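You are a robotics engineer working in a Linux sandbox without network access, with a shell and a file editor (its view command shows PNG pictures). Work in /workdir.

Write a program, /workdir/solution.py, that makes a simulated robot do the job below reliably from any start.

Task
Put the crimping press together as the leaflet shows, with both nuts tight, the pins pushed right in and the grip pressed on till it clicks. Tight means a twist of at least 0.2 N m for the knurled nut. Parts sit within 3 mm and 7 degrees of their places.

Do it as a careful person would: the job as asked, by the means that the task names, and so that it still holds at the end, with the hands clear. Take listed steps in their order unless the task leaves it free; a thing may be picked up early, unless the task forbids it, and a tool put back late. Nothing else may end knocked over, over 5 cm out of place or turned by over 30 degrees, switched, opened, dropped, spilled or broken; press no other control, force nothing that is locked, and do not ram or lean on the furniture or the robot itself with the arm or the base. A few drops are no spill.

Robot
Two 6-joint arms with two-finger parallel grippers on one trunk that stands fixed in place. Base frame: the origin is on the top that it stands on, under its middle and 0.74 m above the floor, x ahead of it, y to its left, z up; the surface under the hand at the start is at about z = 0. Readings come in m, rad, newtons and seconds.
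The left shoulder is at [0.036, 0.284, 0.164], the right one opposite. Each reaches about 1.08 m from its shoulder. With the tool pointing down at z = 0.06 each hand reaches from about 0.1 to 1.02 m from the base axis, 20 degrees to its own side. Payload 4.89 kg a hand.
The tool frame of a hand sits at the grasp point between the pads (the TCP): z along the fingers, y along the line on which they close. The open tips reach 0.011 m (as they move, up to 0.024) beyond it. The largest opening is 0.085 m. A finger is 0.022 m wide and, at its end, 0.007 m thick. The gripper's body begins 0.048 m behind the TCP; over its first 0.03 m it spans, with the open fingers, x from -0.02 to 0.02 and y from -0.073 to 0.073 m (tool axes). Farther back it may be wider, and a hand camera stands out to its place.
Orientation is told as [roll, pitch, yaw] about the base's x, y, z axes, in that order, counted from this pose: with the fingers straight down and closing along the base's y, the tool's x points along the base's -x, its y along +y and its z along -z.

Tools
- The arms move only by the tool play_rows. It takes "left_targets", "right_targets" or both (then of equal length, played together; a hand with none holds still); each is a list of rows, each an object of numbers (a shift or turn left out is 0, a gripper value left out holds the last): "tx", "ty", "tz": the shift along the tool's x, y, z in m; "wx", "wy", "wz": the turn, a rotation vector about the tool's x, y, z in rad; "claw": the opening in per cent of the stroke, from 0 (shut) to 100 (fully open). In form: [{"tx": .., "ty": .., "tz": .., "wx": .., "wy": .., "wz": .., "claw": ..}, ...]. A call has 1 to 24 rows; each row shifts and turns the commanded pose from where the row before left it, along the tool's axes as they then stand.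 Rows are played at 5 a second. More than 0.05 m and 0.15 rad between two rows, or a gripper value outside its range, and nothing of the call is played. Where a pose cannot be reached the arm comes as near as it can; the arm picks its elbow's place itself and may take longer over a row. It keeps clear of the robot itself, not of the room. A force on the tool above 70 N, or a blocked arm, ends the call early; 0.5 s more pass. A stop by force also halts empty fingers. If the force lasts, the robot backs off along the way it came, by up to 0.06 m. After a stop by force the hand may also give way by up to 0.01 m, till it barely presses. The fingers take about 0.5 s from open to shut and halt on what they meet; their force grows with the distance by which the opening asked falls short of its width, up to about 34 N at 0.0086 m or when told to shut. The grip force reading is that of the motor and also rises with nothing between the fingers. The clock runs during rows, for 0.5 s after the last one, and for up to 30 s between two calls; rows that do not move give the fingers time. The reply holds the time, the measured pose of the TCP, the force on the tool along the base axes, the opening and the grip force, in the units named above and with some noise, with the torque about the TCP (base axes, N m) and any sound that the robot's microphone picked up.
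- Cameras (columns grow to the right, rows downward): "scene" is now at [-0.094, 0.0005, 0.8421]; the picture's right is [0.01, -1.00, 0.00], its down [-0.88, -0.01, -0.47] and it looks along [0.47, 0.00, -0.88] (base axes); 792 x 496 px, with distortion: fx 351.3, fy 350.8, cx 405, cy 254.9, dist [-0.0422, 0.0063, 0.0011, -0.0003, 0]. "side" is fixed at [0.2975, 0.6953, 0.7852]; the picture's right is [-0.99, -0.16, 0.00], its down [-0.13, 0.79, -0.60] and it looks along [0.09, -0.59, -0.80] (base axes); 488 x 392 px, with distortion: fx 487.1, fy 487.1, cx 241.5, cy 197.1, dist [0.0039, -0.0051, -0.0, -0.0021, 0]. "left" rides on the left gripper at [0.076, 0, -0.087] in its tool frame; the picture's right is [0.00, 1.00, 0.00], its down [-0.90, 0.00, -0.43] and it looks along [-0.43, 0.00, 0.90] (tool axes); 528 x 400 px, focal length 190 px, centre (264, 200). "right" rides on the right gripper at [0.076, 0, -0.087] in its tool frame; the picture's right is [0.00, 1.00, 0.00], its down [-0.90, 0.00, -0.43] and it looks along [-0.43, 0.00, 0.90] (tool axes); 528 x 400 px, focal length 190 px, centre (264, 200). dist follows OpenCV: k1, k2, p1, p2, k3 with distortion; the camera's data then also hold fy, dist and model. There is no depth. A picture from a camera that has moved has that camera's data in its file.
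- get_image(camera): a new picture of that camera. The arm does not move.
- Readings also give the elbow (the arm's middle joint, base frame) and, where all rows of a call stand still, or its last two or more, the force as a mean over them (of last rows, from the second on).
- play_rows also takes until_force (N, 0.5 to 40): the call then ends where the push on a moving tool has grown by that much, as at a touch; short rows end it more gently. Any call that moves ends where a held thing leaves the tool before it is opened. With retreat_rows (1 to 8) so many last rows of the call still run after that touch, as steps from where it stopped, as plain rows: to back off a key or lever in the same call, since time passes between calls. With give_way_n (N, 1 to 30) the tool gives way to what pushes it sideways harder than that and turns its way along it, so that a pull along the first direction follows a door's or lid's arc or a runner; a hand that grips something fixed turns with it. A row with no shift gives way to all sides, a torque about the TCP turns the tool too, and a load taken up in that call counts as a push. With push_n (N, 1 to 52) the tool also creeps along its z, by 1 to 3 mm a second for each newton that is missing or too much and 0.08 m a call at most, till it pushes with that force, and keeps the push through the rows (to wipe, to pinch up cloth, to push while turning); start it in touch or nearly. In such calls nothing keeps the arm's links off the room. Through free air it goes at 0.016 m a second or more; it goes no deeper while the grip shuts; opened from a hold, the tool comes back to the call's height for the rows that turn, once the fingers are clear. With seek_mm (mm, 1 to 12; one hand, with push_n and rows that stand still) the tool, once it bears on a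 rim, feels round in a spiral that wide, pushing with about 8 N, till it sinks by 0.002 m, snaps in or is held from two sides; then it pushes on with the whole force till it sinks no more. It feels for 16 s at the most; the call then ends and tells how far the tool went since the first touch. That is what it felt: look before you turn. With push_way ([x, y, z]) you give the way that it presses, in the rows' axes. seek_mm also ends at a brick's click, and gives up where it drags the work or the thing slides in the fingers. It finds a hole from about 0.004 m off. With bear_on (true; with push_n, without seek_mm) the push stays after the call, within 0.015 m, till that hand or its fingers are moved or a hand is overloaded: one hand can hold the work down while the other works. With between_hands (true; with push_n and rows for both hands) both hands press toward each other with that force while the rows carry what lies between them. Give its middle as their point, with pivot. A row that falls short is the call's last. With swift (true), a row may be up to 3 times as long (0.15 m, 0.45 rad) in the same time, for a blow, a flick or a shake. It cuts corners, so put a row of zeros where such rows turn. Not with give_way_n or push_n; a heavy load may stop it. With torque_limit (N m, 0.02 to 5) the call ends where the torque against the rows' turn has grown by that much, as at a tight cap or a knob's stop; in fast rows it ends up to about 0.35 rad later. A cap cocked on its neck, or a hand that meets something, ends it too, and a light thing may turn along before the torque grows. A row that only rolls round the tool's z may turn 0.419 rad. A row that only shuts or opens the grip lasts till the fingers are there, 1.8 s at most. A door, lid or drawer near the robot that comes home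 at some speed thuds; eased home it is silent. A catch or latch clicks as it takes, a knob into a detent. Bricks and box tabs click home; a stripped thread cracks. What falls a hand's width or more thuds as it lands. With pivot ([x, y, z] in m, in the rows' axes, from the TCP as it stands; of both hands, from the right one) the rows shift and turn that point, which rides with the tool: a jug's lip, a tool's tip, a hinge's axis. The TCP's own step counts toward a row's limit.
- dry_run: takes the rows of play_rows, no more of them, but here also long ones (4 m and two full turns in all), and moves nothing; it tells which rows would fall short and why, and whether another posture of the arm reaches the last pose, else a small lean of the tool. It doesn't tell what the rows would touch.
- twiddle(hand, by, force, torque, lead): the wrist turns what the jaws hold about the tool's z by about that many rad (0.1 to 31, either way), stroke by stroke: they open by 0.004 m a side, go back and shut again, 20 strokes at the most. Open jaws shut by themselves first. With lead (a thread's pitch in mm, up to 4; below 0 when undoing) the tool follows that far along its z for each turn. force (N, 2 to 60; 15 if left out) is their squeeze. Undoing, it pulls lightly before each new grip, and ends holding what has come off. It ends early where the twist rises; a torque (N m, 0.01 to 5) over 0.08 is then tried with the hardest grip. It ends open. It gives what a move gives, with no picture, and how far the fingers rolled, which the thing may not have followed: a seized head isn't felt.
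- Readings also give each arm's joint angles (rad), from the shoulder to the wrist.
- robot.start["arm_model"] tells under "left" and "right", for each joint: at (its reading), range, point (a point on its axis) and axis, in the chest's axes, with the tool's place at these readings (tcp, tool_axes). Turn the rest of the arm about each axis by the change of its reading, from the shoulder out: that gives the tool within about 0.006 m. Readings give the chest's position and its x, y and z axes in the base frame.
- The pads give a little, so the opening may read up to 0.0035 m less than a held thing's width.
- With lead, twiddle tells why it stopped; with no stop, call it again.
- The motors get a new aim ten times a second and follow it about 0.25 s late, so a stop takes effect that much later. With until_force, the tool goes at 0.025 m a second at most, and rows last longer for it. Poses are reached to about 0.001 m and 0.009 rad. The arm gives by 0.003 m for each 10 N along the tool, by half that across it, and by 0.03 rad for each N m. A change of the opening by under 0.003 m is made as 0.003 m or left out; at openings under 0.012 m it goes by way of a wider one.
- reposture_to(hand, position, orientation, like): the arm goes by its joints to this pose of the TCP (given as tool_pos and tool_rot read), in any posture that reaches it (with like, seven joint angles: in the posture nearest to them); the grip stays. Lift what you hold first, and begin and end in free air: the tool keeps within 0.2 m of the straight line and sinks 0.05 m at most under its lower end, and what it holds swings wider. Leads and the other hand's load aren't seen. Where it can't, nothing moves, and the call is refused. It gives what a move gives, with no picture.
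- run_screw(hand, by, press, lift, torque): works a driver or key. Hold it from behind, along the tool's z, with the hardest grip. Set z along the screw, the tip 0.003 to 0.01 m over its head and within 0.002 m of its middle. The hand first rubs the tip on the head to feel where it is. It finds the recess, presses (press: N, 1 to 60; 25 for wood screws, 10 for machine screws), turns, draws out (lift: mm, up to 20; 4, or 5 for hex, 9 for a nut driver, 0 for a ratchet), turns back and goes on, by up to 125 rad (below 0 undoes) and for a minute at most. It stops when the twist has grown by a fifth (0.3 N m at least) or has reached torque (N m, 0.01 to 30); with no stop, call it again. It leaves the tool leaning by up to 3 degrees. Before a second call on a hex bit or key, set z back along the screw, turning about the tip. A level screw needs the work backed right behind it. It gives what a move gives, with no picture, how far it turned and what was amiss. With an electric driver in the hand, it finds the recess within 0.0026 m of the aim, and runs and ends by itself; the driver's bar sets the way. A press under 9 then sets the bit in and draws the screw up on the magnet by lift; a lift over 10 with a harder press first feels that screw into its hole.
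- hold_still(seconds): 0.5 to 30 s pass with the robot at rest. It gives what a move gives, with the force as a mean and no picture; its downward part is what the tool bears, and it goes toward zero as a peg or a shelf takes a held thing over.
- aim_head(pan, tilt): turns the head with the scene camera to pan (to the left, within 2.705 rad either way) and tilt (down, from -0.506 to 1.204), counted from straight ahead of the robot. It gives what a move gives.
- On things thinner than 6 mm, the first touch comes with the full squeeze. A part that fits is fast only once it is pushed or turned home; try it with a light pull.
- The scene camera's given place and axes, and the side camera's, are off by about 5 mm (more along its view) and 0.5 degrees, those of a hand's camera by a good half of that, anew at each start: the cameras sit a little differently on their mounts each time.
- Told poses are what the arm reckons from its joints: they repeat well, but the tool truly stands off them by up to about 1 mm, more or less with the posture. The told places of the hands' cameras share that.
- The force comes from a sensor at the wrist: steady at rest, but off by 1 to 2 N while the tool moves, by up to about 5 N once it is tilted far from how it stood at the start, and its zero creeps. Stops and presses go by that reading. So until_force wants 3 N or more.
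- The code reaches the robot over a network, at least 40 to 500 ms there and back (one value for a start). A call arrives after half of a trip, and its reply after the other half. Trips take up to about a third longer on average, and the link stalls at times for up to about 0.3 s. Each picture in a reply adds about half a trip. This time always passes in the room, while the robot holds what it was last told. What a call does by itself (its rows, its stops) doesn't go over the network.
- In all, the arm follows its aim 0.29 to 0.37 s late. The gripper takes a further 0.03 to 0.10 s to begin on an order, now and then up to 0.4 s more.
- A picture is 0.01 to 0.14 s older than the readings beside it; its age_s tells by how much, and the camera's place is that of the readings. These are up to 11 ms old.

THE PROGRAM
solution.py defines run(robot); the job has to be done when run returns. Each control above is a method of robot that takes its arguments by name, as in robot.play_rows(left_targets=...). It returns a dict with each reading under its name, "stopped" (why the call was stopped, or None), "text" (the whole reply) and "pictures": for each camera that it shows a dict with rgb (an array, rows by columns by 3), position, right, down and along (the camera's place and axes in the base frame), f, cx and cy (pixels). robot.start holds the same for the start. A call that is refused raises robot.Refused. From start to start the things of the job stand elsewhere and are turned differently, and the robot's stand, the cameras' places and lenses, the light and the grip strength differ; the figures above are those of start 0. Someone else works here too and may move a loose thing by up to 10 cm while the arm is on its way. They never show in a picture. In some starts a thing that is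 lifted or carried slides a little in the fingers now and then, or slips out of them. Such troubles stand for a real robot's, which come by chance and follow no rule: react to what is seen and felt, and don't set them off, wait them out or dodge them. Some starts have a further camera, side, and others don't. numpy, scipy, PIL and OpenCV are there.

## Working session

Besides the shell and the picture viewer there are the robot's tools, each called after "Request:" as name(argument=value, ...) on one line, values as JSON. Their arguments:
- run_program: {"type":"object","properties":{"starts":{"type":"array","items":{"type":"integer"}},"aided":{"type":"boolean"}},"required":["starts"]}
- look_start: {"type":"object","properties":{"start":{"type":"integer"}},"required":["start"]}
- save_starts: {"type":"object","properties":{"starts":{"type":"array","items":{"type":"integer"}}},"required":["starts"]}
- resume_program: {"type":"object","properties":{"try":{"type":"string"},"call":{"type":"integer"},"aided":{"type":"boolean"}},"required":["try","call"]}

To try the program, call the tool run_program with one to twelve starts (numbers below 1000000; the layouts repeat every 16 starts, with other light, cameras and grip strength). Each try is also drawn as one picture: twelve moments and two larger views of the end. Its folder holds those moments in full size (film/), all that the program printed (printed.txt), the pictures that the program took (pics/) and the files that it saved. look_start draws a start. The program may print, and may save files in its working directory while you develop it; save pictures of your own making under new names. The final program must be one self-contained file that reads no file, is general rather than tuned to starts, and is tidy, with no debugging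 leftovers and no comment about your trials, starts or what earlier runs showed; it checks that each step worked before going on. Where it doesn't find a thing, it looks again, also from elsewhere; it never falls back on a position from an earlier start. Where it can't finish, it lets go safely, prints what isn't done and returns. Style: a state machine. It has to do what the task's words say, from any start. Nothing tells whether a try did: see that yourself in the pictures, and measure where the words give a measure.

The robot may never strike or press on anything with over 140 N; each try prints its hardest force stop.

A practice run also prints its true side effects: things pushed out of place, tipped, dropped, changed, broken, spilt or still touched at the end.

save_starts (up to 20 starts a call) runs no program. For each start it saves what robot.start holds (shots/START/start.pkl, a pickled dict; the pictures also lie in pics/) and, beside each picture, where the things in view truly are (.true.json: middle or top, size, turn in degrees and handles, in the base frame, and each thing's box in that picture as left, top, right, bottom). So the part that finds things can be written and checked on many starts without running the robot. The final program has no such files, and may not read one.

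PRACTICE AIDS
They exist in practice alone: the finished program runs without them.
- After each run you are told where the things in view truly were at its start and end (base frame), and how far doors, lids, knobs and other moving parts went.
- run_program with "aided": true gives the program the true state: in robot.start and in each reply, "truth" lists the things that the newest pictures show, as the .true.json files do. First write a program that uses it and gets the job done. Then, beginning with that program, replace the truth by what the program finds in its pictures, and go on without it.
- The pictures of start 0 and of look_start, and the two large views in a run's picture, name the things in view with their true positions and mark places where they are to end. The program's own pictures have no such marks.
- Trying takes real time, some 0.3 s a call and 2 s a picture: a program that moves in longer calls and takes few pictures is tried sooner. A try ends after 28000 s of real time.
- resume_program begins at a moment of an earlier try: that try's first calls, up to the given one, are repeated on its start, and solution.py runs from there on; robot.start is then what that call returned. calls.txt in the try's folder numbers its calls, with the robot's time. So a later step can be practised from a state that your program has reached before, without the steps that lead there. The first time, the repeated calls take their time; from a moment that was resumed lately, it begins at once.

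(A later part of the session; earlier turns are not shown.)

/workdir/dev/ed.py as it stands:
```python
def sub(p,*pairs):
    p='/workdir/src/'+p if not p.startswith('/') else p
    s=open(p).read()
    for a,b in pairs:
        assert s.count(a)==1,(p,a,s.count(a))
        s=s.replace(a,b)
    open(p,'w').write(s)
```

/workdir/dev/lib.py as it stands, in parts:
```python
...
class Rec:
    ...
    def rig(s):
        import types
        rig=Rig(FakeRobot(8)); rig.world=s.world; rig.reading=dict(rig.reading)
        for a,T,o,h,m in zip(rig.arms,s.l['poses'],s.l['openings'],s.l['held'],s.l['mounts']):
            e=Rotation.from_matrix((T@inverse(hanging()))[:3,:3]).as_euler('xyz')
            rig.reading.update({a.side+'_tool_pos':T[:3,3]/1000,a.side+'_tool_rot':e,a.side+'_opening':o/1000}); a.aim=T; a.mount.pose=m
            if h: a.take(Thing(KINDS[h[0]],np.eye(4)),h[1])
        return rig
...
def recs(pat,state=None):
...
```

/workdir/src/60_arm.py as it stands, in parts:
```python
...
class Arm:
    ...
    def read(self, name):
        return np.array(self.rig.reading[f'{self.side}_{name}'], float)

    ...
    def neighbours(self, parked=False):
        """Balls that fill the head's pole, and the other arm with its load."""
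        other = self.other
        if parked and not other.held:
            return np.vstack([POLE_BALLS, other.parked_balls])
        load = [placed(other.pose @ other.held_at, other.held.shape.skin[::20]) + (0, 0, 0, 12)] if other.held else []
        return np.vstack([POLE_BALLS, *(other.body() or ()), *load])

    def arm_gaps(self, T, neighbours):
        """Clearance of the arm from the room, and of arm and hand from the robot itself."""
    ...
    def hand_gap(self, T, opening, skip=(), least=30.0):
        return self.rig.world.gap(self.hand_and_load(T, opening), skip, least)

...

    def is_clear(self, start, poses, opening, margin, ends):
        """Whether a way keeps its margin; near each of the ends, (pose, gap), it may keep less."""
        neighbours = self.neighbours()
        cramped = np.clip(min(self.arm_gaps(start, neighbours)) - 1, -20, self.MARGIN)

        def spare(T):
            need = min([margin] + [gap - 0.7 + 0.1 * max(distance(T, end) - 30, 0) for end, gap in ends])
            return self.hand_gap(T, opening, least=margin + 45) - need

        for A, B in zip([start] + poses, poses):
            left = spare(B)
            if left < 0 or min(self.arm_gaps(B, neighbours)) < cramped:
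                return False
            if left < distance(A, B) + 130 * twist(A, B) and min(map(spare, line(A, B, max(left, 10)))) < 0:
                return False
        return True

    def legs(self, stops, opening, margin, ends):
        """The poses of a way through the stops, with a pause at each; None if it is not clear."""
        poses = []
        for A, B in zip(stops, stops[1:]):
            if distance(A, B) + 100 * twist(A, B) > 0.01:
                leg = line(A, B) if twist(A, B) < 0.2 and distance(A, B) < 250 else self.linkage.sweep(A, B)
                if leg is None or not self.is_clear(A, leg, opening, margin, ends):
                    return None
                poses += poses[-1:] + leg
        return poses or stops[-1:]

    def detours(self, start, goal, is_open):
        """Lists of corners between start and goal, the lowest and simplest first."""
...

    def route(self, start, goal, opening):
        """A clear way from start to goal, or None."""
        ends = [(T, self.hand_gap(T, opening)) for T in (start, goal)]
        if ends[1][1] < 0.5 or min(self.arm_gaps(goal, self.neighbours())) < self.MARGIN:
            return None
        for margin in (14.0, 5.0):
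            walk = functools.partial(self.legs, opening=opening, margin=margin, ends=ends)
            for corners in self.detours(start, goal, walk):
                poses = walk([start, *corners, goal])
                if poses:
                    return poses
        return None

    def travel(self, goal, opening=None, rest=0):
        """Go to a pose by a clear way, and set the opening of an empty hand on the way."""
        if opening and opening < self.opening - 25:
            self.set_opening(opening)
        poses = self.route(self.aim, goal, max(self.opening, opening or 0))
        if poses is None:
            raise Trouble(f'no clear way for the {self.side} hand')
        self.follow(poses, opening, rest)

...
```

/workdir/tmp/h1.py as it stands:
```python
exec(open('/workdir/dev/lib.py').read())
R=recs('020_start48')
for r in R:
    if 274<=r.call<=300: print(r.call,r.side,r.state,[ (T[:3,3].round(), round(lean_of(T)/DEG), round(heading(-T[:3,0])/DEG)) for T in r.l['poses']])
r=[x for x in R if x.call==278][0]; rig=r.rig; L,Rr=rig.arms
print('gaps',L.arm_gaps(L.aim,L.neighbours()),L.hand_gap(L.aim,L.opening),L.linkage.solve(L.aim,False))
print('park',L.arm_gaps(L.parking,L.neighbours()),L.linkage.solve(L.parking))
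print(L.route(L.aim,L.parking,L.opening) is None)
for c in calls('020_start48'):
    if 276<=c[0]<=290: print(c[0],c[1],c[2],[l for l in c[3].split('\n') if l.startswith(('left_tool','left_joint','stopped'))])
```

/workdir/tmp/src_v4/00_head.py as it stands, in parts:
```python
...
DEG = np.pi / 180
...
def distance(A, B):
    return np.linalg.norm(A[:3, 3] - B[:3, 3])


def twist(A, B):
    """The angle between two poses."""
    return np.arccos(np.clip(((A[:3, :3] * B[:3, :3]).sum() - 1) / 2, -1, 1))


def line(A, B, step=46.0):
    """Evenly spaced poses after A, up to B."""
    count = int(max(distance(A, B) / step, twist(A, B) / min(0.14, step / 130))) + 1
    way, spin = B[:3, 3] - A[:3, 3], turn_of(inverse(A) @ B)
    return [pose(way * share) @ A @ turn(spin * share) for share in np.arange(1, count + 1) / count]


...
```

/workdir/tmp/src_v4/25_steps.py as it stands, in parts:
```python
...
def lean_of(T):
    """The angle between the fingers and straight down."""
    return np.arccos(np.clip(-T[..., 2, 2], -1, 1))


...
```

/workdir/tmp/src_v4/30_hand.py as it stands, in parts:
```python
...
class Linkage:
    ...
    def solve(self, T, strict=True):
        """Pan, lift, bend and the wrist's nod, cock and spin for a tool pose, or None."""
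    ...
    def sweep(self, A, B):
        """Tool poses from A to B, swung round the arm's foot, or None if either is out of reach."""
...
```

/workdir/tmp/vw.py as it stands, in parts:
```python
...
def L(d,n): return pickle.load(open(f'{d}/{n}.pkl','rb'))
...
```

```bash
cd /workdir && cat src/65_plan.py; export OMP_NUM_THREADS=1; python3 tmp/h1.py 2>&1 | head -60
```

```text
# ---------------------------------------------------------------- choosing grasps and views

Hold = namedtuple('Hold', 'cost tool width')
Grasp = namedtuple('Grasp', 'cost arm hold pick opening delivery')
Delivery = namedtuple('Delivery', 'cost place short')
Delivery.__doc__ = "The part's pose in its place, and how far short of it the hand has to let go."
BACK_OFF, LET_GO = 58.0, 7.0


def lean_cost(T, less=0.0):
    """Upright is best; a lean that lowers the camera is worst."""
    lean = np.maximum(lean_of(T) - less, 0)
    return 2 * lean + 3 * lean ** 2 + 2 * np.clip(-T[..., 2, 0], 0, lean)


@functools.lru_cache(None)
def holds_of(kind):
    """Tool poses in the part's frame; those of a round part count for any turn about its axis."""
    holds = []
    for site in kind.sites:
        first = -Z if abs(site.closing[2]) < 0.1 else unit(cross(site.closing, Y))
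        for closing in [site.closing] + [-site.closing] * (not kind.round):
            level = pose(site.centre, np.column_stack([cross(closing, first), closing, first]))
            depths = [(depth, 0.6 * k) for k, depth in enumerate(site.depths)] + [(2.0, 4.0)]
            offsets = [(0, 0)] + [(s * offset, cost) for offset, cost in ((5.5, 1.4), (8, 5)) for s in SIDES]
            for pitch, (depth, shallow), (offset, aside) in itertools.product(np.arange(-170, 181, 10), depths, offsets):
                tool = level @ turn(pitch * DEG * Y) @ shift(offset, 0, depth - tip_reach(site.width))
                holds.append(Hold(site.cost + shallow + aside, tool, site.width))
    return holds


@functools.lru_cache(None)
def hold_is_sound(kind, k):
    """Whether only the pads touch the part."""
    hold = holds_of(kind)[k]
    return kind.shape.gap(inverse(hold.tool), hand_balls(round(hold.width + 2)), 1.0) > 0.2


def tightness(gap):
    return max(4.0 - gap, 0) ** 2 / 3


class Planner:
    """Chooses the arm, the hold and the poses that take a part to a place."""

    def __init__(self, rig):
        self.rig, self.world = rig, rig.world

    def arm_cost(self, arm, T):
        """How awkward a tool pose is for an arm; None where it cannot take it."""
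        room, own = arm.arm_gaps(T, arm.neighbours(parked=True))
        if min(room, own) < arm.MARGIN + 3 or any(distance(T, B) < 60 and twist(T, B) < 0.25 for B in arm.barred):
            return None
        return max(45 - own, 0) / 12 + max(abs(arm.linkage.solve(T)[5]) - 2.0, 0) * 3

    def delivery(self, arm, step, hold):
        """The best way to bring a part so held to its place; or None."""
        world, best = self.world, None
        way = world.frame[:3, :3] @ step.way
        places = step.places(world.frame, hold.tool)
        tools = places @ hold.tool
        costs = lean_cost(tools) + 1.2 * (1 + tools[:, :3, 0] @ world.frame[:3, 0])
        for k in np.argsort(costs):
            if best and costs[k] >= best.cost:
                break
            ends = [pose(-back * way) @ tools[k] for back in (step.drop, step.run + 10)]
            awkward = [self.arm_cost(arm, T) for T in ends] if lean_of(tools[k]) <= step.lean + 0.01 else [None]
            if None in awkward:
                continue
            gap, short = 9.0, None
            for back in np.r_[np.arange(step.run + 10, step.drop, -8), np.arange(step.drop, 0, -2), 0]:
                here = world.gap(placed(pose(-back * way) @ tools[k], hand_balls(round(hold.width + LET_GO))), least=5.0)
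                if here < (0.8 if back <= 0 or back > step.drop else 2.0):
                    break
                gap, short = min(gap, here), back
            if short is not None and short <= step.drop:
                cost = costs[k] + max(awkward) + short / 20 + tightness(gap) / 3
                if not best or cost < best.cost:
                    best = Delivery(cost, places[k], short)
        return best

    def pick_cost(self, thing, hold, pick):
        """The cost and the opening for taking a thing at a tool pose; or None."""
        options = []
        for spare in (11, 6):
            balls, gap = hand_balls(round(hold.width + spare)), 4.0
            for back in (0, 7, 15, 25, BACK_OFF):
                near = placed(pick @ shift(z=-back), balls)
                gap = min(self.world.gap(near, [thing], gap), thing.shape.gap(thing.pose, near, gap) + 1.0)
                if gap < 1.2:
                    break
            else:
                options.append((tightness(gap) + (11 - spare) / 5, hold.width + spare))
                if gap > 3:
                    break
        return min(options, default=None)

    def candidates(self, thing, step, arms):
        """Ways to take a thing, (least cost, cost of the pick's pose, arm, number of the hold, tool pose), best first."""
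        kind, world = thing.kind, self.world
        holds = holds_of(kind)
        tools = np.array([hold.tool for hold in holds])
        picks = variants(kind, thing.pose)[:, None] @ tools
        finals = variants(kind, world.frame @ step.place)[:, None] @ tools
        tips = np.array([box((-11, 11), np.array([-10, 10]) + hold.width / 2 * np.array([-1, 1]), [tip_reach(hold.width)])
                         for hold in holds])
        tips = tips @ picks[..., :3, :3].swapaxes(2, 3) + picks[..., None, :3, 3]
        possible = ((lean_of(picks) < 62 * DEG) & (lean_of(finals).min(0) < step.lean + step.slant + 0.01)
                    & ((tips[..., 2] - world.ground(tips)).min(2) > 1.2))
        costs = []
        for arm in arms:
            away = (thing.centre - arm.linkage.foot) * (1, 1, 0)
            cost = (np.array([hold.cost for hold in holds]) + 1.3 * lean_cost(picks) + np.linalg.norm(away) / 200
                    + 0.6 * (1 + picks[..., :3, 0] @ unit(away + 300 * X)))
            if len(arms) == 1:
                cost = cost + 1.5 * np.linalg.norm(picks[..., :3, :3] - arm.aim[:3, :3], axis=(2, 3))
            costs.append(np.where(possible, cost, np.inf))
        floor = np.array(costs) + lean_cost(finals, step.slant).min(0)
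        for a, v, k in zip(*np.unravel_index(np.argsort(floor, None)[:np.isfinite(floor).sum()], floor.shape)):
            if hold_is_sound(kind, k):
                yield floor[a, v, k], costs[a][v, k], arms[a], k, picks[v, k]

    def grasp(self, thing, step, arms=None, ceiling=40.0):
        """The cheapest grasp of a thing that serves a step; or None."""
        best, deliveries, blocked, patience = None, {}, set(), 60
        for floor, cost, arm, k, pick in self.candidates(thing, step, arms or self.rig.arms):
            if floor > (best.cost - 0.2 if best else ceiling) or not patience:
                break
            hold, bearing = holds_of(thing.kind)[k], (arm, *np.r_[pick[:3, :3].ravel() * 20, pick[:3, 3] / 15].round())
            if bearing in blocked or deliveries.get((arm, k), True) is None:
                continue
            awkward = [self.arm_cost(arm, T) for T in (pick, pick @ shift(z=-BACK_OFF), shift(z=35) @ pick)]
            if None in awkward:
                blocked.add(bearing)
                continue
            patience -= best is not None
            taking = self.pick_cost(thing, hold, pick)
            if not taking or best and floor + max(awkward) + taking[0] > best.cost:
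                continue
            if (arm, k) not in deliveries:
                deliveries[arm, k] = self.delivery(arm, step, hold)
            if deliveries[arm, k]:
                cost += max(awkward) + taking[0] + deliveries[arm, k].cost
                if cost < (best.cost if best else ceiling):
                    best = Grasp(cost, arm, hold, pick, taking[1], deliveries[arm, k])
        return best

    def rests(self, thing, step):
        """Ways to set a part down on a free spot of the board, those that turn it most as the step needs it first."""
        kind, world = thing.kind, self.world

        def merit(spot):
            centre = (world.frame @ spot)[:3, 3]
            room = world.gap(np.array([[*centre + 20 * Z, 0.0]]), [thing, BOARD, TABLE], 200.0) - kind.shape.radius
            return min(room, 60) - abs(spot[0, 3] - 10) / 10 - np.linalg.norm(centre - thing.centre) / 25

        spots = sorted((shift(x, y, BOARD_TOP) for x in range(-70, 101, 20) for y in range(-330, 331, 20)), key=merit)
        other_spot = next(spot for spot in spots[::-1] if distance(spot, spots[-1]) > 120)
        rests = [Rest(kind, spot, down) for down, _ in kind.downs for spot in (spots[-1], other_spot)]
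        return sorted((rest for rest in rests if rest.is_steady), key=lambda rest: step.tilt_of(rest.place))

    def options(self, things, step):
        """Things and steps with a ceiling for their cost: straight to the place if that is easy, else by way of a rest."""
        yield from ((thing, step, 16.0) for thing in things)
        for thing in things:
            rests = self.rests(thing, step)
            better = [rest for rest in rests if step.tilt_of(rest.place) < step.tilt_of(thing.pose) - 40 * DEG]
            yield from ((thing, way, 40.0) for way in better + [step] + rests[len(better):])

    def views(self, arm, marks, earlier, near, ranges, bodies):
        """Tool poses from which the camera sees some points well and from another side than the earlier eyes, best first."""
        options, centre = [], marks.mean(0)
        for yaw, slant in itertools.product(np.arange(0, 360, 20) * DEG, np.array([8, 25, 42, 55, 68]) * DEG):
            sight = np.sin(slant) * np.array([np.cos(yaw), np.sin(yaw), 0]) - np.cos(slant) * Z
            shown = in_sight(marks, centre - max(ranges) * sight, bodies).mean()
            alike = sum(max(55 * DEG - angle(sight, centre - eye), 0) for eye in earlier)
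            for reach in ranges if shown > 0.2 else ():
                T = pose(centre - reach * sight) @ hanging(yaw, 20 * DEG - slant) @ pose(-CAMERA[:3, 3])
                options.append((twist(T, near) + 9 * alike + reach / 60 + 2 * abs(slant - 36 * DEG) - 8 * shown, T))
        for _, T in sorted(options, key=lambda option: option[0]):
            awkward = self.arm_cost(arm, T)
            if awkward is not None and awkward < 2.4:
                yield T
276 right align [(array([459., 399., 341.]), 0, 0), (array([324., 110., 194.]), 10, 0)]
278 left align [(array([185., 158., 274.]), 48, -20), (array([324., 110., 194.]), 10, 0)]
280 right align [(array([185., 158., 275.]), 48, -20), (array([323., 111., 195.]), 10, 0)]
282 left align [(array([222., 110., 257.]), 48, 0), (array([323., 111., 195.]), 10, 0)]
284 right align [(array([222., 111., 257.]), 48, 0), (array([324., 110., 195.]), 10, -15)]
286 left align [(array([222., 111., 257.]), 48, 0), (array([323., 110., 195.]), 10, -15)]
294 left search [(array([287., 224., 136.]), 22, 0), (array([ 460., -398.,  342.]), 0, 0)]
296 left search [(array([338., 269., 135.]), 22, -100), (array([ 460., -398.,  342.]), 0, 0)]
299 left search [(array([337., 219., 144.]), 5, 140), (array([ 460., -398.,  342.]), 0, 0)]
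gaps (30.0, np.float64(50.40917472571502)) 30.0 [-1.07 -0.8   2.59  0.69  0.51  0.53]
park (30.0, np.float64(87.1360771806307)) [ 0.29 -0.27  1.82  0.    0.   -0.29]
True
276 get_image {'camera': 'right'} []
277 play_rows {} ['left_tool_pos: [0.185, 0.1582, 0.2745]', 'left_tool_rot: [0.001, -0.836, -0.352]', 'left_joint angles: [1.073, -0.798, 0.0, 2.594, 2.489, 2.084, 0.532]']
278 get_image {'camera': 'left'} []
279 play_rows {} ['left_tool_pos: [0.185, 0.1583, 0.2746]', 'left_tool_rot: [0.001, -0.836, -0.352]', 'left_joint angles: [1.072, -0.798, 0.0, 2.594, 2.487, 2.082, 0.532]']
280 get_image {'camera': 'right'} []
281 play_rows {} ['left_tool_pos: [0.2225, 0.1104, 0.2573]', 'left_tool_rot: [0.002, -0.841, 0.001]', 'left_joint angles: [1.183, -0.389, 0.0, 2.429, 2.436, 2.335, 1.025]']
282 get_image {'camera': 'left'} []
283 play_rows {} ['left_tool_pos: [0.2223, 0.1106, 0.2572]', 'left_tool_rot: [0.002, -0.841, 0.001]', 'left_joint angles: [1.183, -0.391, 0.0, 2.429, 2.435, 2.335, 1.025]']
284 get_image {'camera': 'right'} []
285 play_rows {} ['left_tool_pos: [0.2223, 0.1106, 0.2572]', 'left_tool_rot: [0.002, -0.841, 0.001]', 'left_joint angles: [1.183, -0.391, 0.0, 2.429, 2.435, 2.334, 1.025]']
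286 get_image {'camera': 'left'} []
287 play_rows {} ['left_tool_pos: [0.2232, 0.1105, 0.2574]', 'left_tool_rot: [0.002, -0.841, 0.001]', 'left_joint angles: [1.18, -0.389, 0.0, 2.429, 2.44, 2.334, 1.021]']
288 play_rows {} ['left_tool_pos: [0.2232, 0.1105, 0.2574]', 'left_tool_rot: [0.002, -0.841, 0.001]', 'left_joint angles: [1.18, -0.389, 0.0, 2.429, 2.438, 2.334, 1.021]']
289 play_rows {'until_force': 3.0} ['left_tool_pos: [0.2232, 0.1105, 0.2574]', 'left_tool_rot: [0.002, -0.841, 0.001]', 'left_joint angles: [1.18, -0.389, 0.0, 2.429, 2.438, 2.334, 1.021]', "stopped in row 13 (right hand): the force on the tool changed by as much as was asked; the commanded pose now lies on the row's line, as far along as the tool got"]
290 play_rows {} ['left_tool_pos: [0.2232, 0.1105, 0.2574]', 'left_tool_rot: [0.002, -0.841, 0.001]', 'left_joint angles: [1.18, -0.389, 0.0, 2.429, 2.438, 2.334, 1.021]']
```

```bash
cd /workdir && export OMP_NUM_THREADS=1 && cat > tmp/h2.py <<'EOF'
exec(open('/workdir/dev/lib.py').read())
R=recs('020_start48')
r=[x for x in R if x.call==278][0]; rig=r.rig; L,Rr=rig.arms
start,goal,opening=L.aim,L.parking,L.opening
t=time.time()
fw=L.route(goal,start,opening)
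print('forward',fw is not None, time.time()-t)
nb=L.neighbours()
if fw:
    for T in fw: print(T[:3,3].round(), round(lean_of(T)/DEG), np.round(L.arm_gaps(T,nb),1), round(L.hand_gap(T,opening),1), L.linkage.solve(T,False))
ends=[(T,L.hand_gap(T,opening)) for T in(start,goal)]
walk=functools.partial(L.legs,opening=opening,margin=5.0,ends=ends)
for corners in L.detours(start,goal,walk):
    st=[start,*corners,goal]; msg=[]
    for A,B in zip(st,st[1:]):
        if distance(A,B)+100*twist(A,B)>0.01:
            leg=line(A,B) if twist(A,B)<0.2 and distance(A,B)<250 else L.linkage.sweep(A,B)
            if leg is None: msg.append('none'); continue
            msg.append((round(min(min(L.arm_gaps(T,nb)) for T in leg)), round(min(L.hand_gap(T,opening) for T in leg))))
    print([tuple(c[:3,3].round().astype(int).tolist()) for c in corners],msg)
EOF
python3 tmp/h2.py
```

```text
forward False 2.7117810249328613
[(185, 158, 274), (460, 399, 340)] [(-14, 30)]
[(185, 158, 300), (460, 399, 340)] [(30, 30), (-14, 30)]
[(185, 158, 324), (460, 399, 340)] [(30, 30), (-6, 30)]
[(185, 158, 350), (460, 399, 350)] [(30, 30), (2, 30), (30, 30)]
[(185, 158, 374), (460, 399, 374)] [(30, 30), (7, 30), (30, 30)]
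[(185, 158, 400), (460, 399, 400)] [(30, 30), (10, 30), (30, 30)]
[(394, 240, 280)] [(-28, 30), (30, 30)]
[(150, 171, 308), (394, 240, 280), (460, 399, 390)] [(30, 30), (-22, 30), (30, 30), (30, 30)]
[(185, 158, 274), (185, 158, 374), (394, 240, 280), (460, 399, 440), (460, 399, 340)] [(30, 30), (-12, 30), (30, 30), (30, 30)]
[(500, 183, 280)] [(-76, 30), (30, 30)]
[(150, 171, 308), (500, 183, 280), (460, 399, 390)] [(30, 30), (-67, 30), (30, 30), (30, 30)]
[(185, 158, 274), (185, 158, 374), (500, 183, 280), (460, 399, 440), (460, 399, 340)] [(30, 30), (-75, 30), (30, 30), (30, 30)]
[(394, 240, 380)] [(-20, 30), (30, 30)]
[(150, 171, 308), (394, 240, 380), (460, 399, 390)] [(30, 30), (-6, 30), (30, 30), (30, 30)]
[(185, 158, 274), (185, 158, 374), (394, 240, 380), (460, 399, 440), (460, 399, 340)] [(30, 30), (-4, 30), (30, 30), (30, 30)]
[(500, 183, 380)] [(-69, 30), (30, 30)]
[(150, 171, 308), (500, 183, 380), (460, 399, 390)] [(30, 30), (-64, 30), (30, 30), (30, 30)]
[(185, 158, 274), (185, 158, 374), (500, 183, 380), (460, 399, 440), (460, 399, 340)] [(30, 30), (-67, 30), (30, 30), (30, 30)]
```

```bash
cd /workdir && export OMP_NUM_THREADS=1 && cp -r src tmp/src_v5 && cat > tmp/ed1.py <<'EOF'
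exec(open('dev/ed.py').read())
sub('60_arm.py',
("""    def is_clear(self, start, poses, opening, margin, ends):
        \"\"\"Whether a way keeps its margin; near each of the ends, (pose, gap), it may keep less.\"\"\"
        neighbours = self.neighbours()
        cramped = np.clip(min(self.arm_gaps(start, neighbours)) - 1, -20, self.MARGIN)
""","""    def is_clear(self, start, poses, opening, margins, ends):
        \"\"\"Whether a way keeps the margins of hand and arm; near each of the ends, (pose, gap), it may keep less.\"\"\"
        neighbours, margin = self.neighbours(), margins[0]
        cramped = np.clip(min(self.arm_gaps(start, neighbours)) - 1, -20, margins[1])
"""),
("def legs(self, stops, opening, margin, ends):","def legs(self, stops, opening, margins, ends):"),
("not self.is_clear(A, leg, opening, margin, ends):","not self.is_clear(A, leg, opening, margins, ends):"),
("""    def route(self, start, goal, opening):
        \"\"\"A clear way from start to goal, or None.\"\"\"
""","""    def route(self, start, goal, opening, needed=False):
        \"\"\"A clear way from start to goal, or None; a way that is needed may be narrower.\"\"\"
"""),
("""        for margin in (14.0, 5.0):
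            walk = functools.partial(self.legs, opening=opening, margin=margin, ends=ends)
""","""        for margins in [(14.0, self.MARGIN), (5.0, self.MARGIN)] + [(4.0, 3.0)] * needed:
            walk = functools.partial(self.legs, opening=opening, margins=margins, ends=ends)
"""),
("max(self.opening, opening or 0))\n        if poses is None","max(self.opening, opening or 0), needed=True)\n        if poses is None"),
)
EOF
python3 tmp/ed1.py && cat > tmp/h3.py <<'EOF'
exec(open('/workdir/dev/lib.py').read())
R=recs('020_start48')
for c in (278,282):
    r=[x for x in R if x.call==c][0]; rig=r.rig; L,Rr=rig.arms
    t=time.time(); w=L.route(L.aim,L.parking,L.opening,True); print(c,w is not None,time.time()-t)
    nb=L.neighbours()
    for T in w or []: print(T[:3,3].round(), round(lean_of(T)/DEG), np.round(L.arm_gaps(T,nb),1), round(L.hand_gap(T,L.opening),1))
EOF
python3 tmp/h3.py
```

```text
278 True 1.9386210441589355
[185. 158. 308.] 48 [30.  50.4] 30.0
[185. 158. 341.] 48 [30.  50.4] 30.0
[185. 158. 374.] 48 [30.  50.4] 30.0
[185. 158. 374.] 48 [30.  50.4] 30.0
[218. 164. 374.] 43 [30.  51.3] 30.0
[251. 173. 374.] 39 [30.  32.7] 30.0
[284. 187. 374.] 34 [30.  26.1] 30.0
[316. 206. 374.] 29 [30.   6.8] 30.0
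[347. 228. 374.] 25 [30.   9.5] 30.0
[376. 255. 374.] 20 [30. 23.] 30.0
[402. 286. 374.] 15 [30.  53.2] 30.0
[425. 320. 374.] 10 [30.  80.2] 30.0
[444. 358. 374.] 5 [30.  83.7] 30.0
[460. 399. 374.] 0 [30.  87.1] 30.0
[460. 399. 374.] 0 [30.  87.1] 30.0
[460. 399. 340.] 0 [30.  87.1] 30.0
282 False 2.514293670654297
```

```bash
cd /workdir && grep -n "note(" src/*.py | cut -c1-150; python3 -c "import pyflakes; print('pyflakes')"; cat src/00_head.py src/20_kit.py src/25_steps.py
```

```text
src/70_watch.py:79:                    note('gone', thing.kind.name, thing.centre, round(guess.share, 2), guess.centre)
src/70_watch.py:91:        note('frame', round(agreement(sightings)[1], 2), apply(frame.pose @ inverse(world.frame), focus) - focus, turn_of(frame.pos
src/70_watch.py:131:        note('in hand', round(firm.evidence), round(slid.evidence), round(firm.share, 2), round(slid.share, 2), 'drift', round(dri
src/70_watch.py:137:            note('witness', round(firm.evidence), round(slid.evidence), round(firm.share, 2), round(slid.share, 2), off(arm.held_a
src/70_watch.py:161:        note('check', np.round(there, 2), np.round(elsewhere, 2))
src/75_fit.py:35:        note('seek', self.arm.rig.reading['stopped'], 'left', round(self.left, 2), off(self.at(self.left), self.arm.pose))
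src/75_fit.py:41:        note('advance', back, 'left', round(self.left, 2), off(self.at(self.left), self.arm.pose), self.arm.read('wrist_force'), self
src/75_fit.py:66:        note('level', off(self.at(self.step.run), arm.pose), arm.read('wrist_force'))
src/75_fit.py:103:    note('turn', by, torque, round(2.9 - arm.spin, 2), arm.read('wrist_force'), arm.read('wrist_torque'), arm.read('grasp_force'), b
src/75_fit.py:138:                note('press', off(touch, arm.pose), arm.read('wrist_force'), arm.rig.reading['stopped'], arm.rig.heard)
src/80_job.py:65:        note('survey', self.world.frame[:3, 3], 'lacks', [k.name for k in KINDS if self.world.lacks(k)])
src/80_job.py:75:        note('search', self.spot, 'lacks', [k.name for k in KINDS if self.world.lacks(k)])
src/80_job.py:114:        note('refit', len(pictures), round(guess.evidence), round(guess.share, 2), guess.centre - thing.centre, round(angle(guess.po
src/80_job.py:142:        note('grip', round(arm.opening, 1), hold.width, off(pick, arm.pose), arm.read('wrist_force'), arm.read('grasp_force'))
"""Assemble the crimping press.  Lengths are in mm, angles in rad, forces in N."""
import contextlib
import enum
import functools
import itertools
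import re
from collections import namedtuple

import cv2
import numpy as np
from scipy.optimize import linear_sum_assignment
from scipy.spatial import ConvexHull
from scipy.spatial.distance import cdist
from scipy.spatial.transform import Rotation

X, Y, Z = np.eye(3)
DEG = np.pi / 180


# ---------------------------------------------------------------- poses (4 x 4 matrices)

def unit(v):
    return np.asarray(v, float) / np.linalg.norm(v)


def cross(a, b):
    return a[..., [1, 2, 0]] * b[..., [2, 0, 1]] - a[..., [2, 0, 1]] * b[..., [1, 2, 0]]


def pose(position=(0, 0, 0), axes=None):
    T = np.eye(4)
    T[:3, 3] = position
    if axes is not None:
        T[:3, :3] = axes
    return T


def shift(x=0.0, y=0.0, z=0.0):
    return pose((x, y, z))


def turn(vector):
    return pose(axes=cv2.Rodrigues(np.asarray(vector, float))[0])


def turn_of(T):
    return Rotation.from_matrix(T[:3, :3]).as_rotvec()


def inverse(T):
    return pose(-T[:3, :3].T @ T[:3, 3], T[:3, :3].T)


def apply(T, points):
    return np.asarray(points, float) @ T[:3, :3].T + T[:3, 3]


def angle(a, b):
    return np.arctan2(np.linalg.norm(cross(a, b)), np.dot(a, b))


def swing(a, b):
    """The least turn that takes direction a to direction b."""
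    axis = cross(a, b)
    if np.linalg.norm(axis) < 1e-9:
        axis = cross(a, X if abs(unit(a)[0]) < 0.9 else Y)
    return turn(unit(axis) * angle(a, b))


def turned_in_place(T, rotation):
    return pose(T[:3, 3], rotation[:3, :3] @ T[:3, :3])


def heading(v):
    return np.arctan2(v[1], v[0])


def wrap(a):
    return (a + np.pi) % (2 * np.pi) - np.pi


def distance(A, B):
    return np.linalg.norm(A[:3, 3] - B[:3, 3])


def twist(A, B):
    """The angle between two poses."""
    return np.arccos(np.clip(((A[:3, :3] * B[:3, :3]).sum() - 1) / 2, -1, 1))


def line(A, B, step=46.0):
    """Evenly spaced poses after A, up to B."""
    count = int(max(distance(A, B) / step, twist(A, B) / min(0.14, step / 130))) + 1
    way, spin = B[:3, 3] - A[:3, 3], turn_of(inverse(A) @ B)
    return [pose(way * share) @ A @ turn(spin * share) for share in np.arange(1, count + 1) / count]


def hanging(yaw=0.0, pitch=0.0, roll=0.0):
    """The tool's orientation, counted from fingers straight down with the camera toward the robot."""
    return turn(yaw * Z) @ turn(pitch * Y) @ turn(roll * X) @ np.diag([-1.0, 1, -1, 1])


class Trouble(Exception):
    """A step did not go as planned."""


class OutOfReach(Trouble):
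    """An arm fell short of a pose."""


# ---------------------------------------------------------------- the kit
# Press frame: origin on the table under the middle between the posts, x away from the robot, y to its left.

BOARD_TOP, BASE_TOP, SHOULDER, STUD_TOP = 9.0, 33.0, 125.0, 156.0
POST_Y, DIE_PIN_X = 76.0, -26.0
LEVER_RISE = 20 * DEG
SIDES = (1, -1)


def rail(side, inner, lead_in, zs):
    outline = [(-18, 28), (18, 28), (18, inner), (-15, inner), (-18, inner + lead_in)]
    return slab([(x, side * y) for x, y in outline], 2, zs)


POSTS = Shape([box((18, 25), (-28, 28), (BASE_TOP, 41.6))]
              + [rail(s, 12.6, 2.2, (38.5, 41.6)) for s in SIDES]
              + [rail(s, 18.6, 2.2, (BASE_TOP, 38.5)) for s in SIDES]
              + [rod(7, BASE_TOP, SHOULDER, shift(y=s * POST_Y)) for s in SIDES]
              + [rod(3.9, SHOULDER, STUD_TOP, shift(y=s * POST_Y)) for s in SIDES], spacing=3.0)
BASE = Shape([box((-58, 42), (-100, 100), (BOARD_TOP, BASE_TOP))] + POSTS.pieces,
             [(np.array([DIE_PIN_X, 0, BASE_TOP]), Z, 4.2)], spacing=3.0)
BOARD = Shape([box((-110, 180), (-380, 380), (0, BOARD_TOP))], spacing=8.0)
HOLDERS = Shape([box((129, 157), (160, 250), (BOARD_TOP, 55)),
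                 box((104, 126), (-203, -164), (BOARD_TOP, 26)), box((108, 122), (-168, -164), (26, 33)),
                 slab([(-202, BOARD_TOP), (-222, BOARD_TOP), (-222, 36), (-202, 29)], 0, (108, 122)),
                 box((20, 24), (-184, -166), (BOARD_TOP, 23)), box((48, 52), (-184, -166), (BOARD_TOP, 23))])
ROOM = Shape([slab([(202, 0), (352, 266), (362, 266), (410, 0)], 1, (-212, 212)),
              box((405, 500), (-750, 1200), (0, 1500)), box((-700, 500), (-750, -645), (0, 1500))], spacing=100.0)
TABLE = Shape([box((-700, 500), (-750, 1200), (-50, 0))], spacing=100.0)

Site = namedtuple('Site', 'centre closing width depths cost')
Site.__doc__ = 'A place to grip a part; the finger tips reach past its centre by one of the depths.'


class Kind:
    """One sort of part.  Round ones are turned about their z axis, which is up in the leaflet."""

    def __init__(self, name, colour, shape, sites, lies_on, round_=True, flips=(), count=1, homes=()):
        self.name, self.colour, self.shape, self.sites = name, colour, shape, sites
        self.round, self.count, self.homes = round_, count, homes
        self.symmetries = [np.eye(4)] + [pose(shape.middle) @ turn(np.pi * a) @ pose(-shape.middle) for a in flips]
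        self.sure, self.plain = (0.05, 0.15) if colour == 'steel' else (0.12, 0.25)
        self.leeway = 21 if colour == 'steel' else 15 if shape.radius > 26 else 8
        self.downs = [self.resting_side(side) for side in lies_on]
        self.rest = self.downs[0][0]

    def resting_side(self, side):
        """The way down when the part lies on that side, and the turn after which it looks the same again."""
        faces = ConvexHull(self.shape.corners - self.shape.middle).equations
        down = max(faces[faces[:, :3] @ side > 0.9], key=lambda face: face[3])[:3]
        if self.round and abs(down[2]) > 0.99:
            return down, 0
        return down, np.pi if any(S[:3, :3] @ down @ down > 0.9 for S in self.symmetries[1:]) or (
            self.round and len(self.symmetries) > 1) else 2 * np.pi


def band(z, radius, depths, cost=0.0):
    return Site(z * Z, Y, 2 * radius, depths, cost)


def bore(radius, *heights):
    """Rims of a bore along z; the first height is that of a face that looks up."""
    return [(z * Z, s * Z, radius) for z, s in zip(heights, SIDES)]


def ball(radius, z):
    return lathe([(radius * np.cos(a), z + radius * np.sin(a)) for a in np.linspace(-0.9, np.pi / 2, 10)], sides=24)


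def head_shape():
    cheek = [(-21, 14), (21, 14), (21, 32.5), (13, 40), (-13, 40), (-21, 32.5)]
    return Shape([box((-15.4, 15.4), (-92, 92), (0, 14)), box((-7.4, 7.4), (16.5, 21), (14, 32)),
                  slab([(-16.7, 14), (-37, 14), (-37, 39.3), (-16.7, 32)], 0, (-7.4, 7.4))]
                 + [slab(cheek, 0, (s * 7.4, s * 15.4)) for s in SIDES],
                 [(np.array([0, s * POST_Y, z]), n, 4.3) for s in SIDES for z, n in ((14, Z), (0, -Z))]
                 + [(np.array([s * 15.4, 0, 27.2]), s * X, 4.5) for s in SIDES])


DIE = Kind('anvil die', 'dark', Shape([box((-18, 18), (-18, 18), (0, 5)), box((-18, 18), (-12, 12), (5, 22))]),
           [Site(16 * Z, Y, 24, (5.5, 4), 0), Site(12 * Z, X, 36, (6, 3), 2)], [-Z, Z, X, Y], False, [Z])
DIE_PIN = Kind('die pin', 'brass', Shape([rod(4, 0, 14), rod(7, 14, 32)], spacing=1.5), [band(25, 7, (6, 4)), band(29, 7, (4,), 3)],
               [X, Z, -Z], homes=[shift(143, 180, 41)])
SEAT = Kind('spring seat', 'dark', Shape([rod(12, 0, 12)], bore(7.1, 12, 0), 1.5),
            [band(6, 12, (4.2, 2.5, 7))], [-Z, X], flips=[X], count=2)
SPRING = Kind('return spring', 'red', Shape([rod(10.3, 0.7, 39.3)], bore(7.7, 39.3, 0.7)),
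              [band(32, 10.5, (6, 3)), band(8, 10.5, (6, 3), 1), band(20, 10.5, (7,), 1)], [-Z, X], flips=[X], count=2)
BUSH = Kind('guide bush', 'brass', Shape([rod(13, 0, 4), lathe([(9.5, 4), (9.5, 18.5), (8.3, 20)])], bore(7.1, 20, 0), 1.5),
            [band(13, 9.5, (7.2, 4)), band(2, 13, (6, 3), 3)], [-Z, Z, X], count=2)
RAM = Kind('ram plate', 'red',
           Shape([box((-15, 15), (-92, 92), (0, 16))],
                 [(np.array([0, s * POST_Y, z]), n, 9.7 if s else 6.1) for s in (-1, 0, 1) for z, n in ((16, Z), (0, -Z))]),
           [Site(np.array([0, y, 8]), X, 30, (6, 3), abs(y) / 15) for y in (0, 15, -15, 35, -35)]
           + [Site(8 * Z, Z, 16, (6,), 3)], [-Z, X], False, [X, Y, Z])
PUNCH = Kind('crimping punch', 'steel',
             Shape([lathe([(2.3, 0), (5.9, 8), (5.9, 40)]), lathe([(9, 40), (9, 49), (8, 50)])], spacing=1.5),
             [band(45, 9, (4, 6.5)), band(24, 6, (4, 7), 3)], [-Z, Z, X])
CAP = Kind('thrust cap', 'dark', Shape([rod(12.8, 0, 12), rod(6, 12, 31)], [(0 * Z, -Z, 9.3)], 1.5),
           [band(23, 6, (9, 5)), band(6, 12.8, (4.2, 2.5, 8), 1)], [-Z, Z, X])
HEAD = Kind('press head', 'green', head_shape(),
            [Site(np.array([0, y, 24]), X, 30.8, (14, 8), abs(y) / 8) for y in (0, 8, -8)]
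            + [Site(np.array([0, y, 7]), X, 30.8, (5,), 4) for y in (35, -35)]
            + [Site(np.array([0, -8, 26]), Y, 58, (9,), 3), Site(20 * Z, Z, 40, (6,), 4)],
            [-Z, X, -X], False)
NUT = Kind('knurled nut', 'brass', Shape([rod(8, 0, 4), rod(12.8, 4, 15)], bore(4.1, 15, 0), 1.5),
           [band(9, 12.9, (5.5, 3, 8)), band(6.5, 12.9, (3,), 4)], [-Z, Z, X], count=2)
LEVER = Kind('cam lever', 'steel',
             Shape([rod(16, -7, 7, swing(Z, X)), rod(4.5, 15, 115, swing(Z, -Y))],
                   [(np.array([s * 7, 1.05, -2.85]), s * X, 4.3) for s in SIDES]),
             [Site(-y * Y, X, 9, (5, 3), abs(y - 52) / 20) for y in (52, 62, 75)]
             + [Site(0 * Z, X, 14, (5,), 4), Site(-40 * Y, Z, 9, (3,), 4)]
             + [Site(-60 * Y, unit(X + s * Z), 9, (3,), 4) for s in SIDES], [X, -X], False,
             homes=[shift(115, -185, 29) @ turn(-LEVER_RISE * X)])
PIVOT_PIN = Kind('pivot pin', 'brass', Shape([lathe([(1.8, 0), (3.3, 1.3), (4, 3.5), (4, 36)]), rod(9, 36, 52)], spacing=1.5),
                 [band(45, 9, (5, 3, 7)), band(48, 9, (5, 3), 0.5)], [X, Z],
                 homes=[shift(56, -175, 25) @ swing(Z, -X), shift(49.7, -175, 35.9) @ turn(-110 * DEG * Y)])
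GRIP = Kind('grip', 'dark', Shape([rod(8.8, 0, 21), ball(12.7, 29.5)], [(0 * Z, -Z, 4.7)], 1.5),
            [band(9, 9, (5, 3)), band(29.5, 12.8, (6, 9), 1)], [-Z, X])
KINDS = (DIE, DIE_PIN, SEAT, SPRING, BUSH, RAM, PUNCH, CAP, HEAD, NUT, LEVER, PIVOT_PIN, GRIP)
SEARCH_ORDER = ([RAM], [HEAD], [SPRING], [BUSH, NUT, DIE_PIN, PIVOT_PIN], [DIE, SEAT, CAP, GRIP], [LEVER], [PUNCH])


# ---------------------------------------------------------------- the leaflet

def lean_of(T):
    """The angle between the fingers and straight down."""
    return np.arccos(np.clip(-T[..., 2, 2], -1, 1))


def variants(kind, T, step=15):
    """The poses in which a part looks just as it does in T."""
    spins = np.arange(0, 360, step) if kind.round else [0]
    return np.array([T @ S @ turn(a * DEG * Z) for S in kind.symmetries for a in spins])


class Step:
    """A part's place in the press frame, the way in which it goes there, and over how long a run.

    It meets a rim at the start of the run, and at the further distances `rims` from its place.  It may be
    let go `drop` short of its place, and held with the tool up to `lean` off the vertical.  One with `slack`
    bears that far short of its place, and is screwed or clicked home afterwards.
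    """

    slant = 0.0

    def __init__(self, kind, place, run, rims=(), way=-Z, drop=0.0, lean=100 * DEG, push=6.0, slack=0.0):
        self.kind, self.place, self.run, self.way, self.entries = kind, place, run, way, (run, *rims)
        self.drop, self.lean, self.push, self.slack = drop, lean, push, slack

    def tilt_of(self, T):
        """How far a part in that pose has to be tipped for this step."""
        return np.arccos(np.clip((variants(self.kind, T)[:, 2, :3] @ self.place[2, :3]).max(), -1, 1))

    def places(self, frame, tool):
        """The poses in which the part may be let go, when the tool has that pose in the part's frame."""
        return variants(self.kind, frame @ self.place)


class Rest(Step):
    """Setting a part down on one of its sides, in order to take it anew.  It may be let go aslant, to tip on to that side."""

    slant = 35 * DEG

    def __init__(self, kind, spot, down):
        super().__init__(kind, swing(down, -Z) @ pose(-kind.shape.middle), 15, drop=6, lean=62 * DEG)
        self.spot, self.is_upright = spot, kind.round and abs(down[2]) > 0.99
        self.is_steady = not self.is_upright or kind not in (PUNCH, DIE_PIN, PIVOT_PIN)

    def aslant(self, place, tool):
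        """The place, tipped so that the tool leans less, and standing on the ground."""
        fingers = (place @ tool)[:3, 2]
        tipped = [turn(a * unit(cross(fingers, 1e-6 * X - Z))) @ place for a in np.arange(0, 51, 5) * DEG]
        heights = [-apply(T, self.kind.shape.corners)[:, 2].min() for T in tipped]
        k = max(0, min(np.argmax(heights) - 3, round(angle(fingers, -Z) / (5 * DEG)) - 6))
        return shift(z=heights[k]) @ tipped[k]

    def places(self, frame, tool):
        level = variants(self.kind, self.place, 360 if self.is_upright else 15)
        tipped = [self.aslant(place, tool) for place in level[lean_of(level @ tool) < self.lean + self.slant]]
        return np.reshape([frame @ self.spot @ turn(yaw * DEG * Z) @ T for T in tipped for yaw in range(0, 360, 30)], (-1, 4, 4))


def on_posts(kind, z, **more):
    return [Step(kind, shift(0, s * POST_Y, z), STUD_TOP - z, [SHOULDER - z], **more) for s in SIDES]


PIVOT_Z = 152.2
LEVER_PLACE = shift(z=PIVOT_Z + 3) @ turn(-LEVER_RISE * X)
LEAFLET = [Step(DIE, shift(z=BASE_TOP), 39, way=X, lean=25 * DEG, push=7),
           Step(DIE_PIN, shift(DIE_PIN_X, 0, 19), 14, push=20),
           *on_posts(SEAT, 33, drop=62),
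           *on_posts(SPRING, 45, drop=45),
           *on_posts(BUSH, 85, drop=10),
           Step(RAM, shift(z=89), STUD_TOP - 89, [SHOULDER - 89, 16], lean=15 * DEG),
           Step(PUNCH, shift(z=64.5), 40, drop=12),
           Step(CAP, shift(z=107.5), 7),
           Step(HEAD, shift(z=SHOULDER), STUD_TOP - SHOULDER, lean=15 * DEG),
           *on_posts(NUT, 139, slack=7.5),
           Step(LEVER, LEVER_PLACE, 24, push=4),
           Step(PIVOT_PIN, shift(20.6, 0, PIVOT_Z) @ swing(Z, -X), 36, way=X, push=7),
           Step(GRIP, LEVER_PLACE @ shift(y=-94.5) @ swing(Z, -Y), 21, way=LEVER_PLACE[:3, 1], slack=3)]Traceback (most recent call last):
  File "<string>", line 1, in <module>
    import pyflakes; print('pyflakes')
    ^^^^^^^^^^^^^^^
ModuleNotFoundError: No module named 'pyflakes'
```

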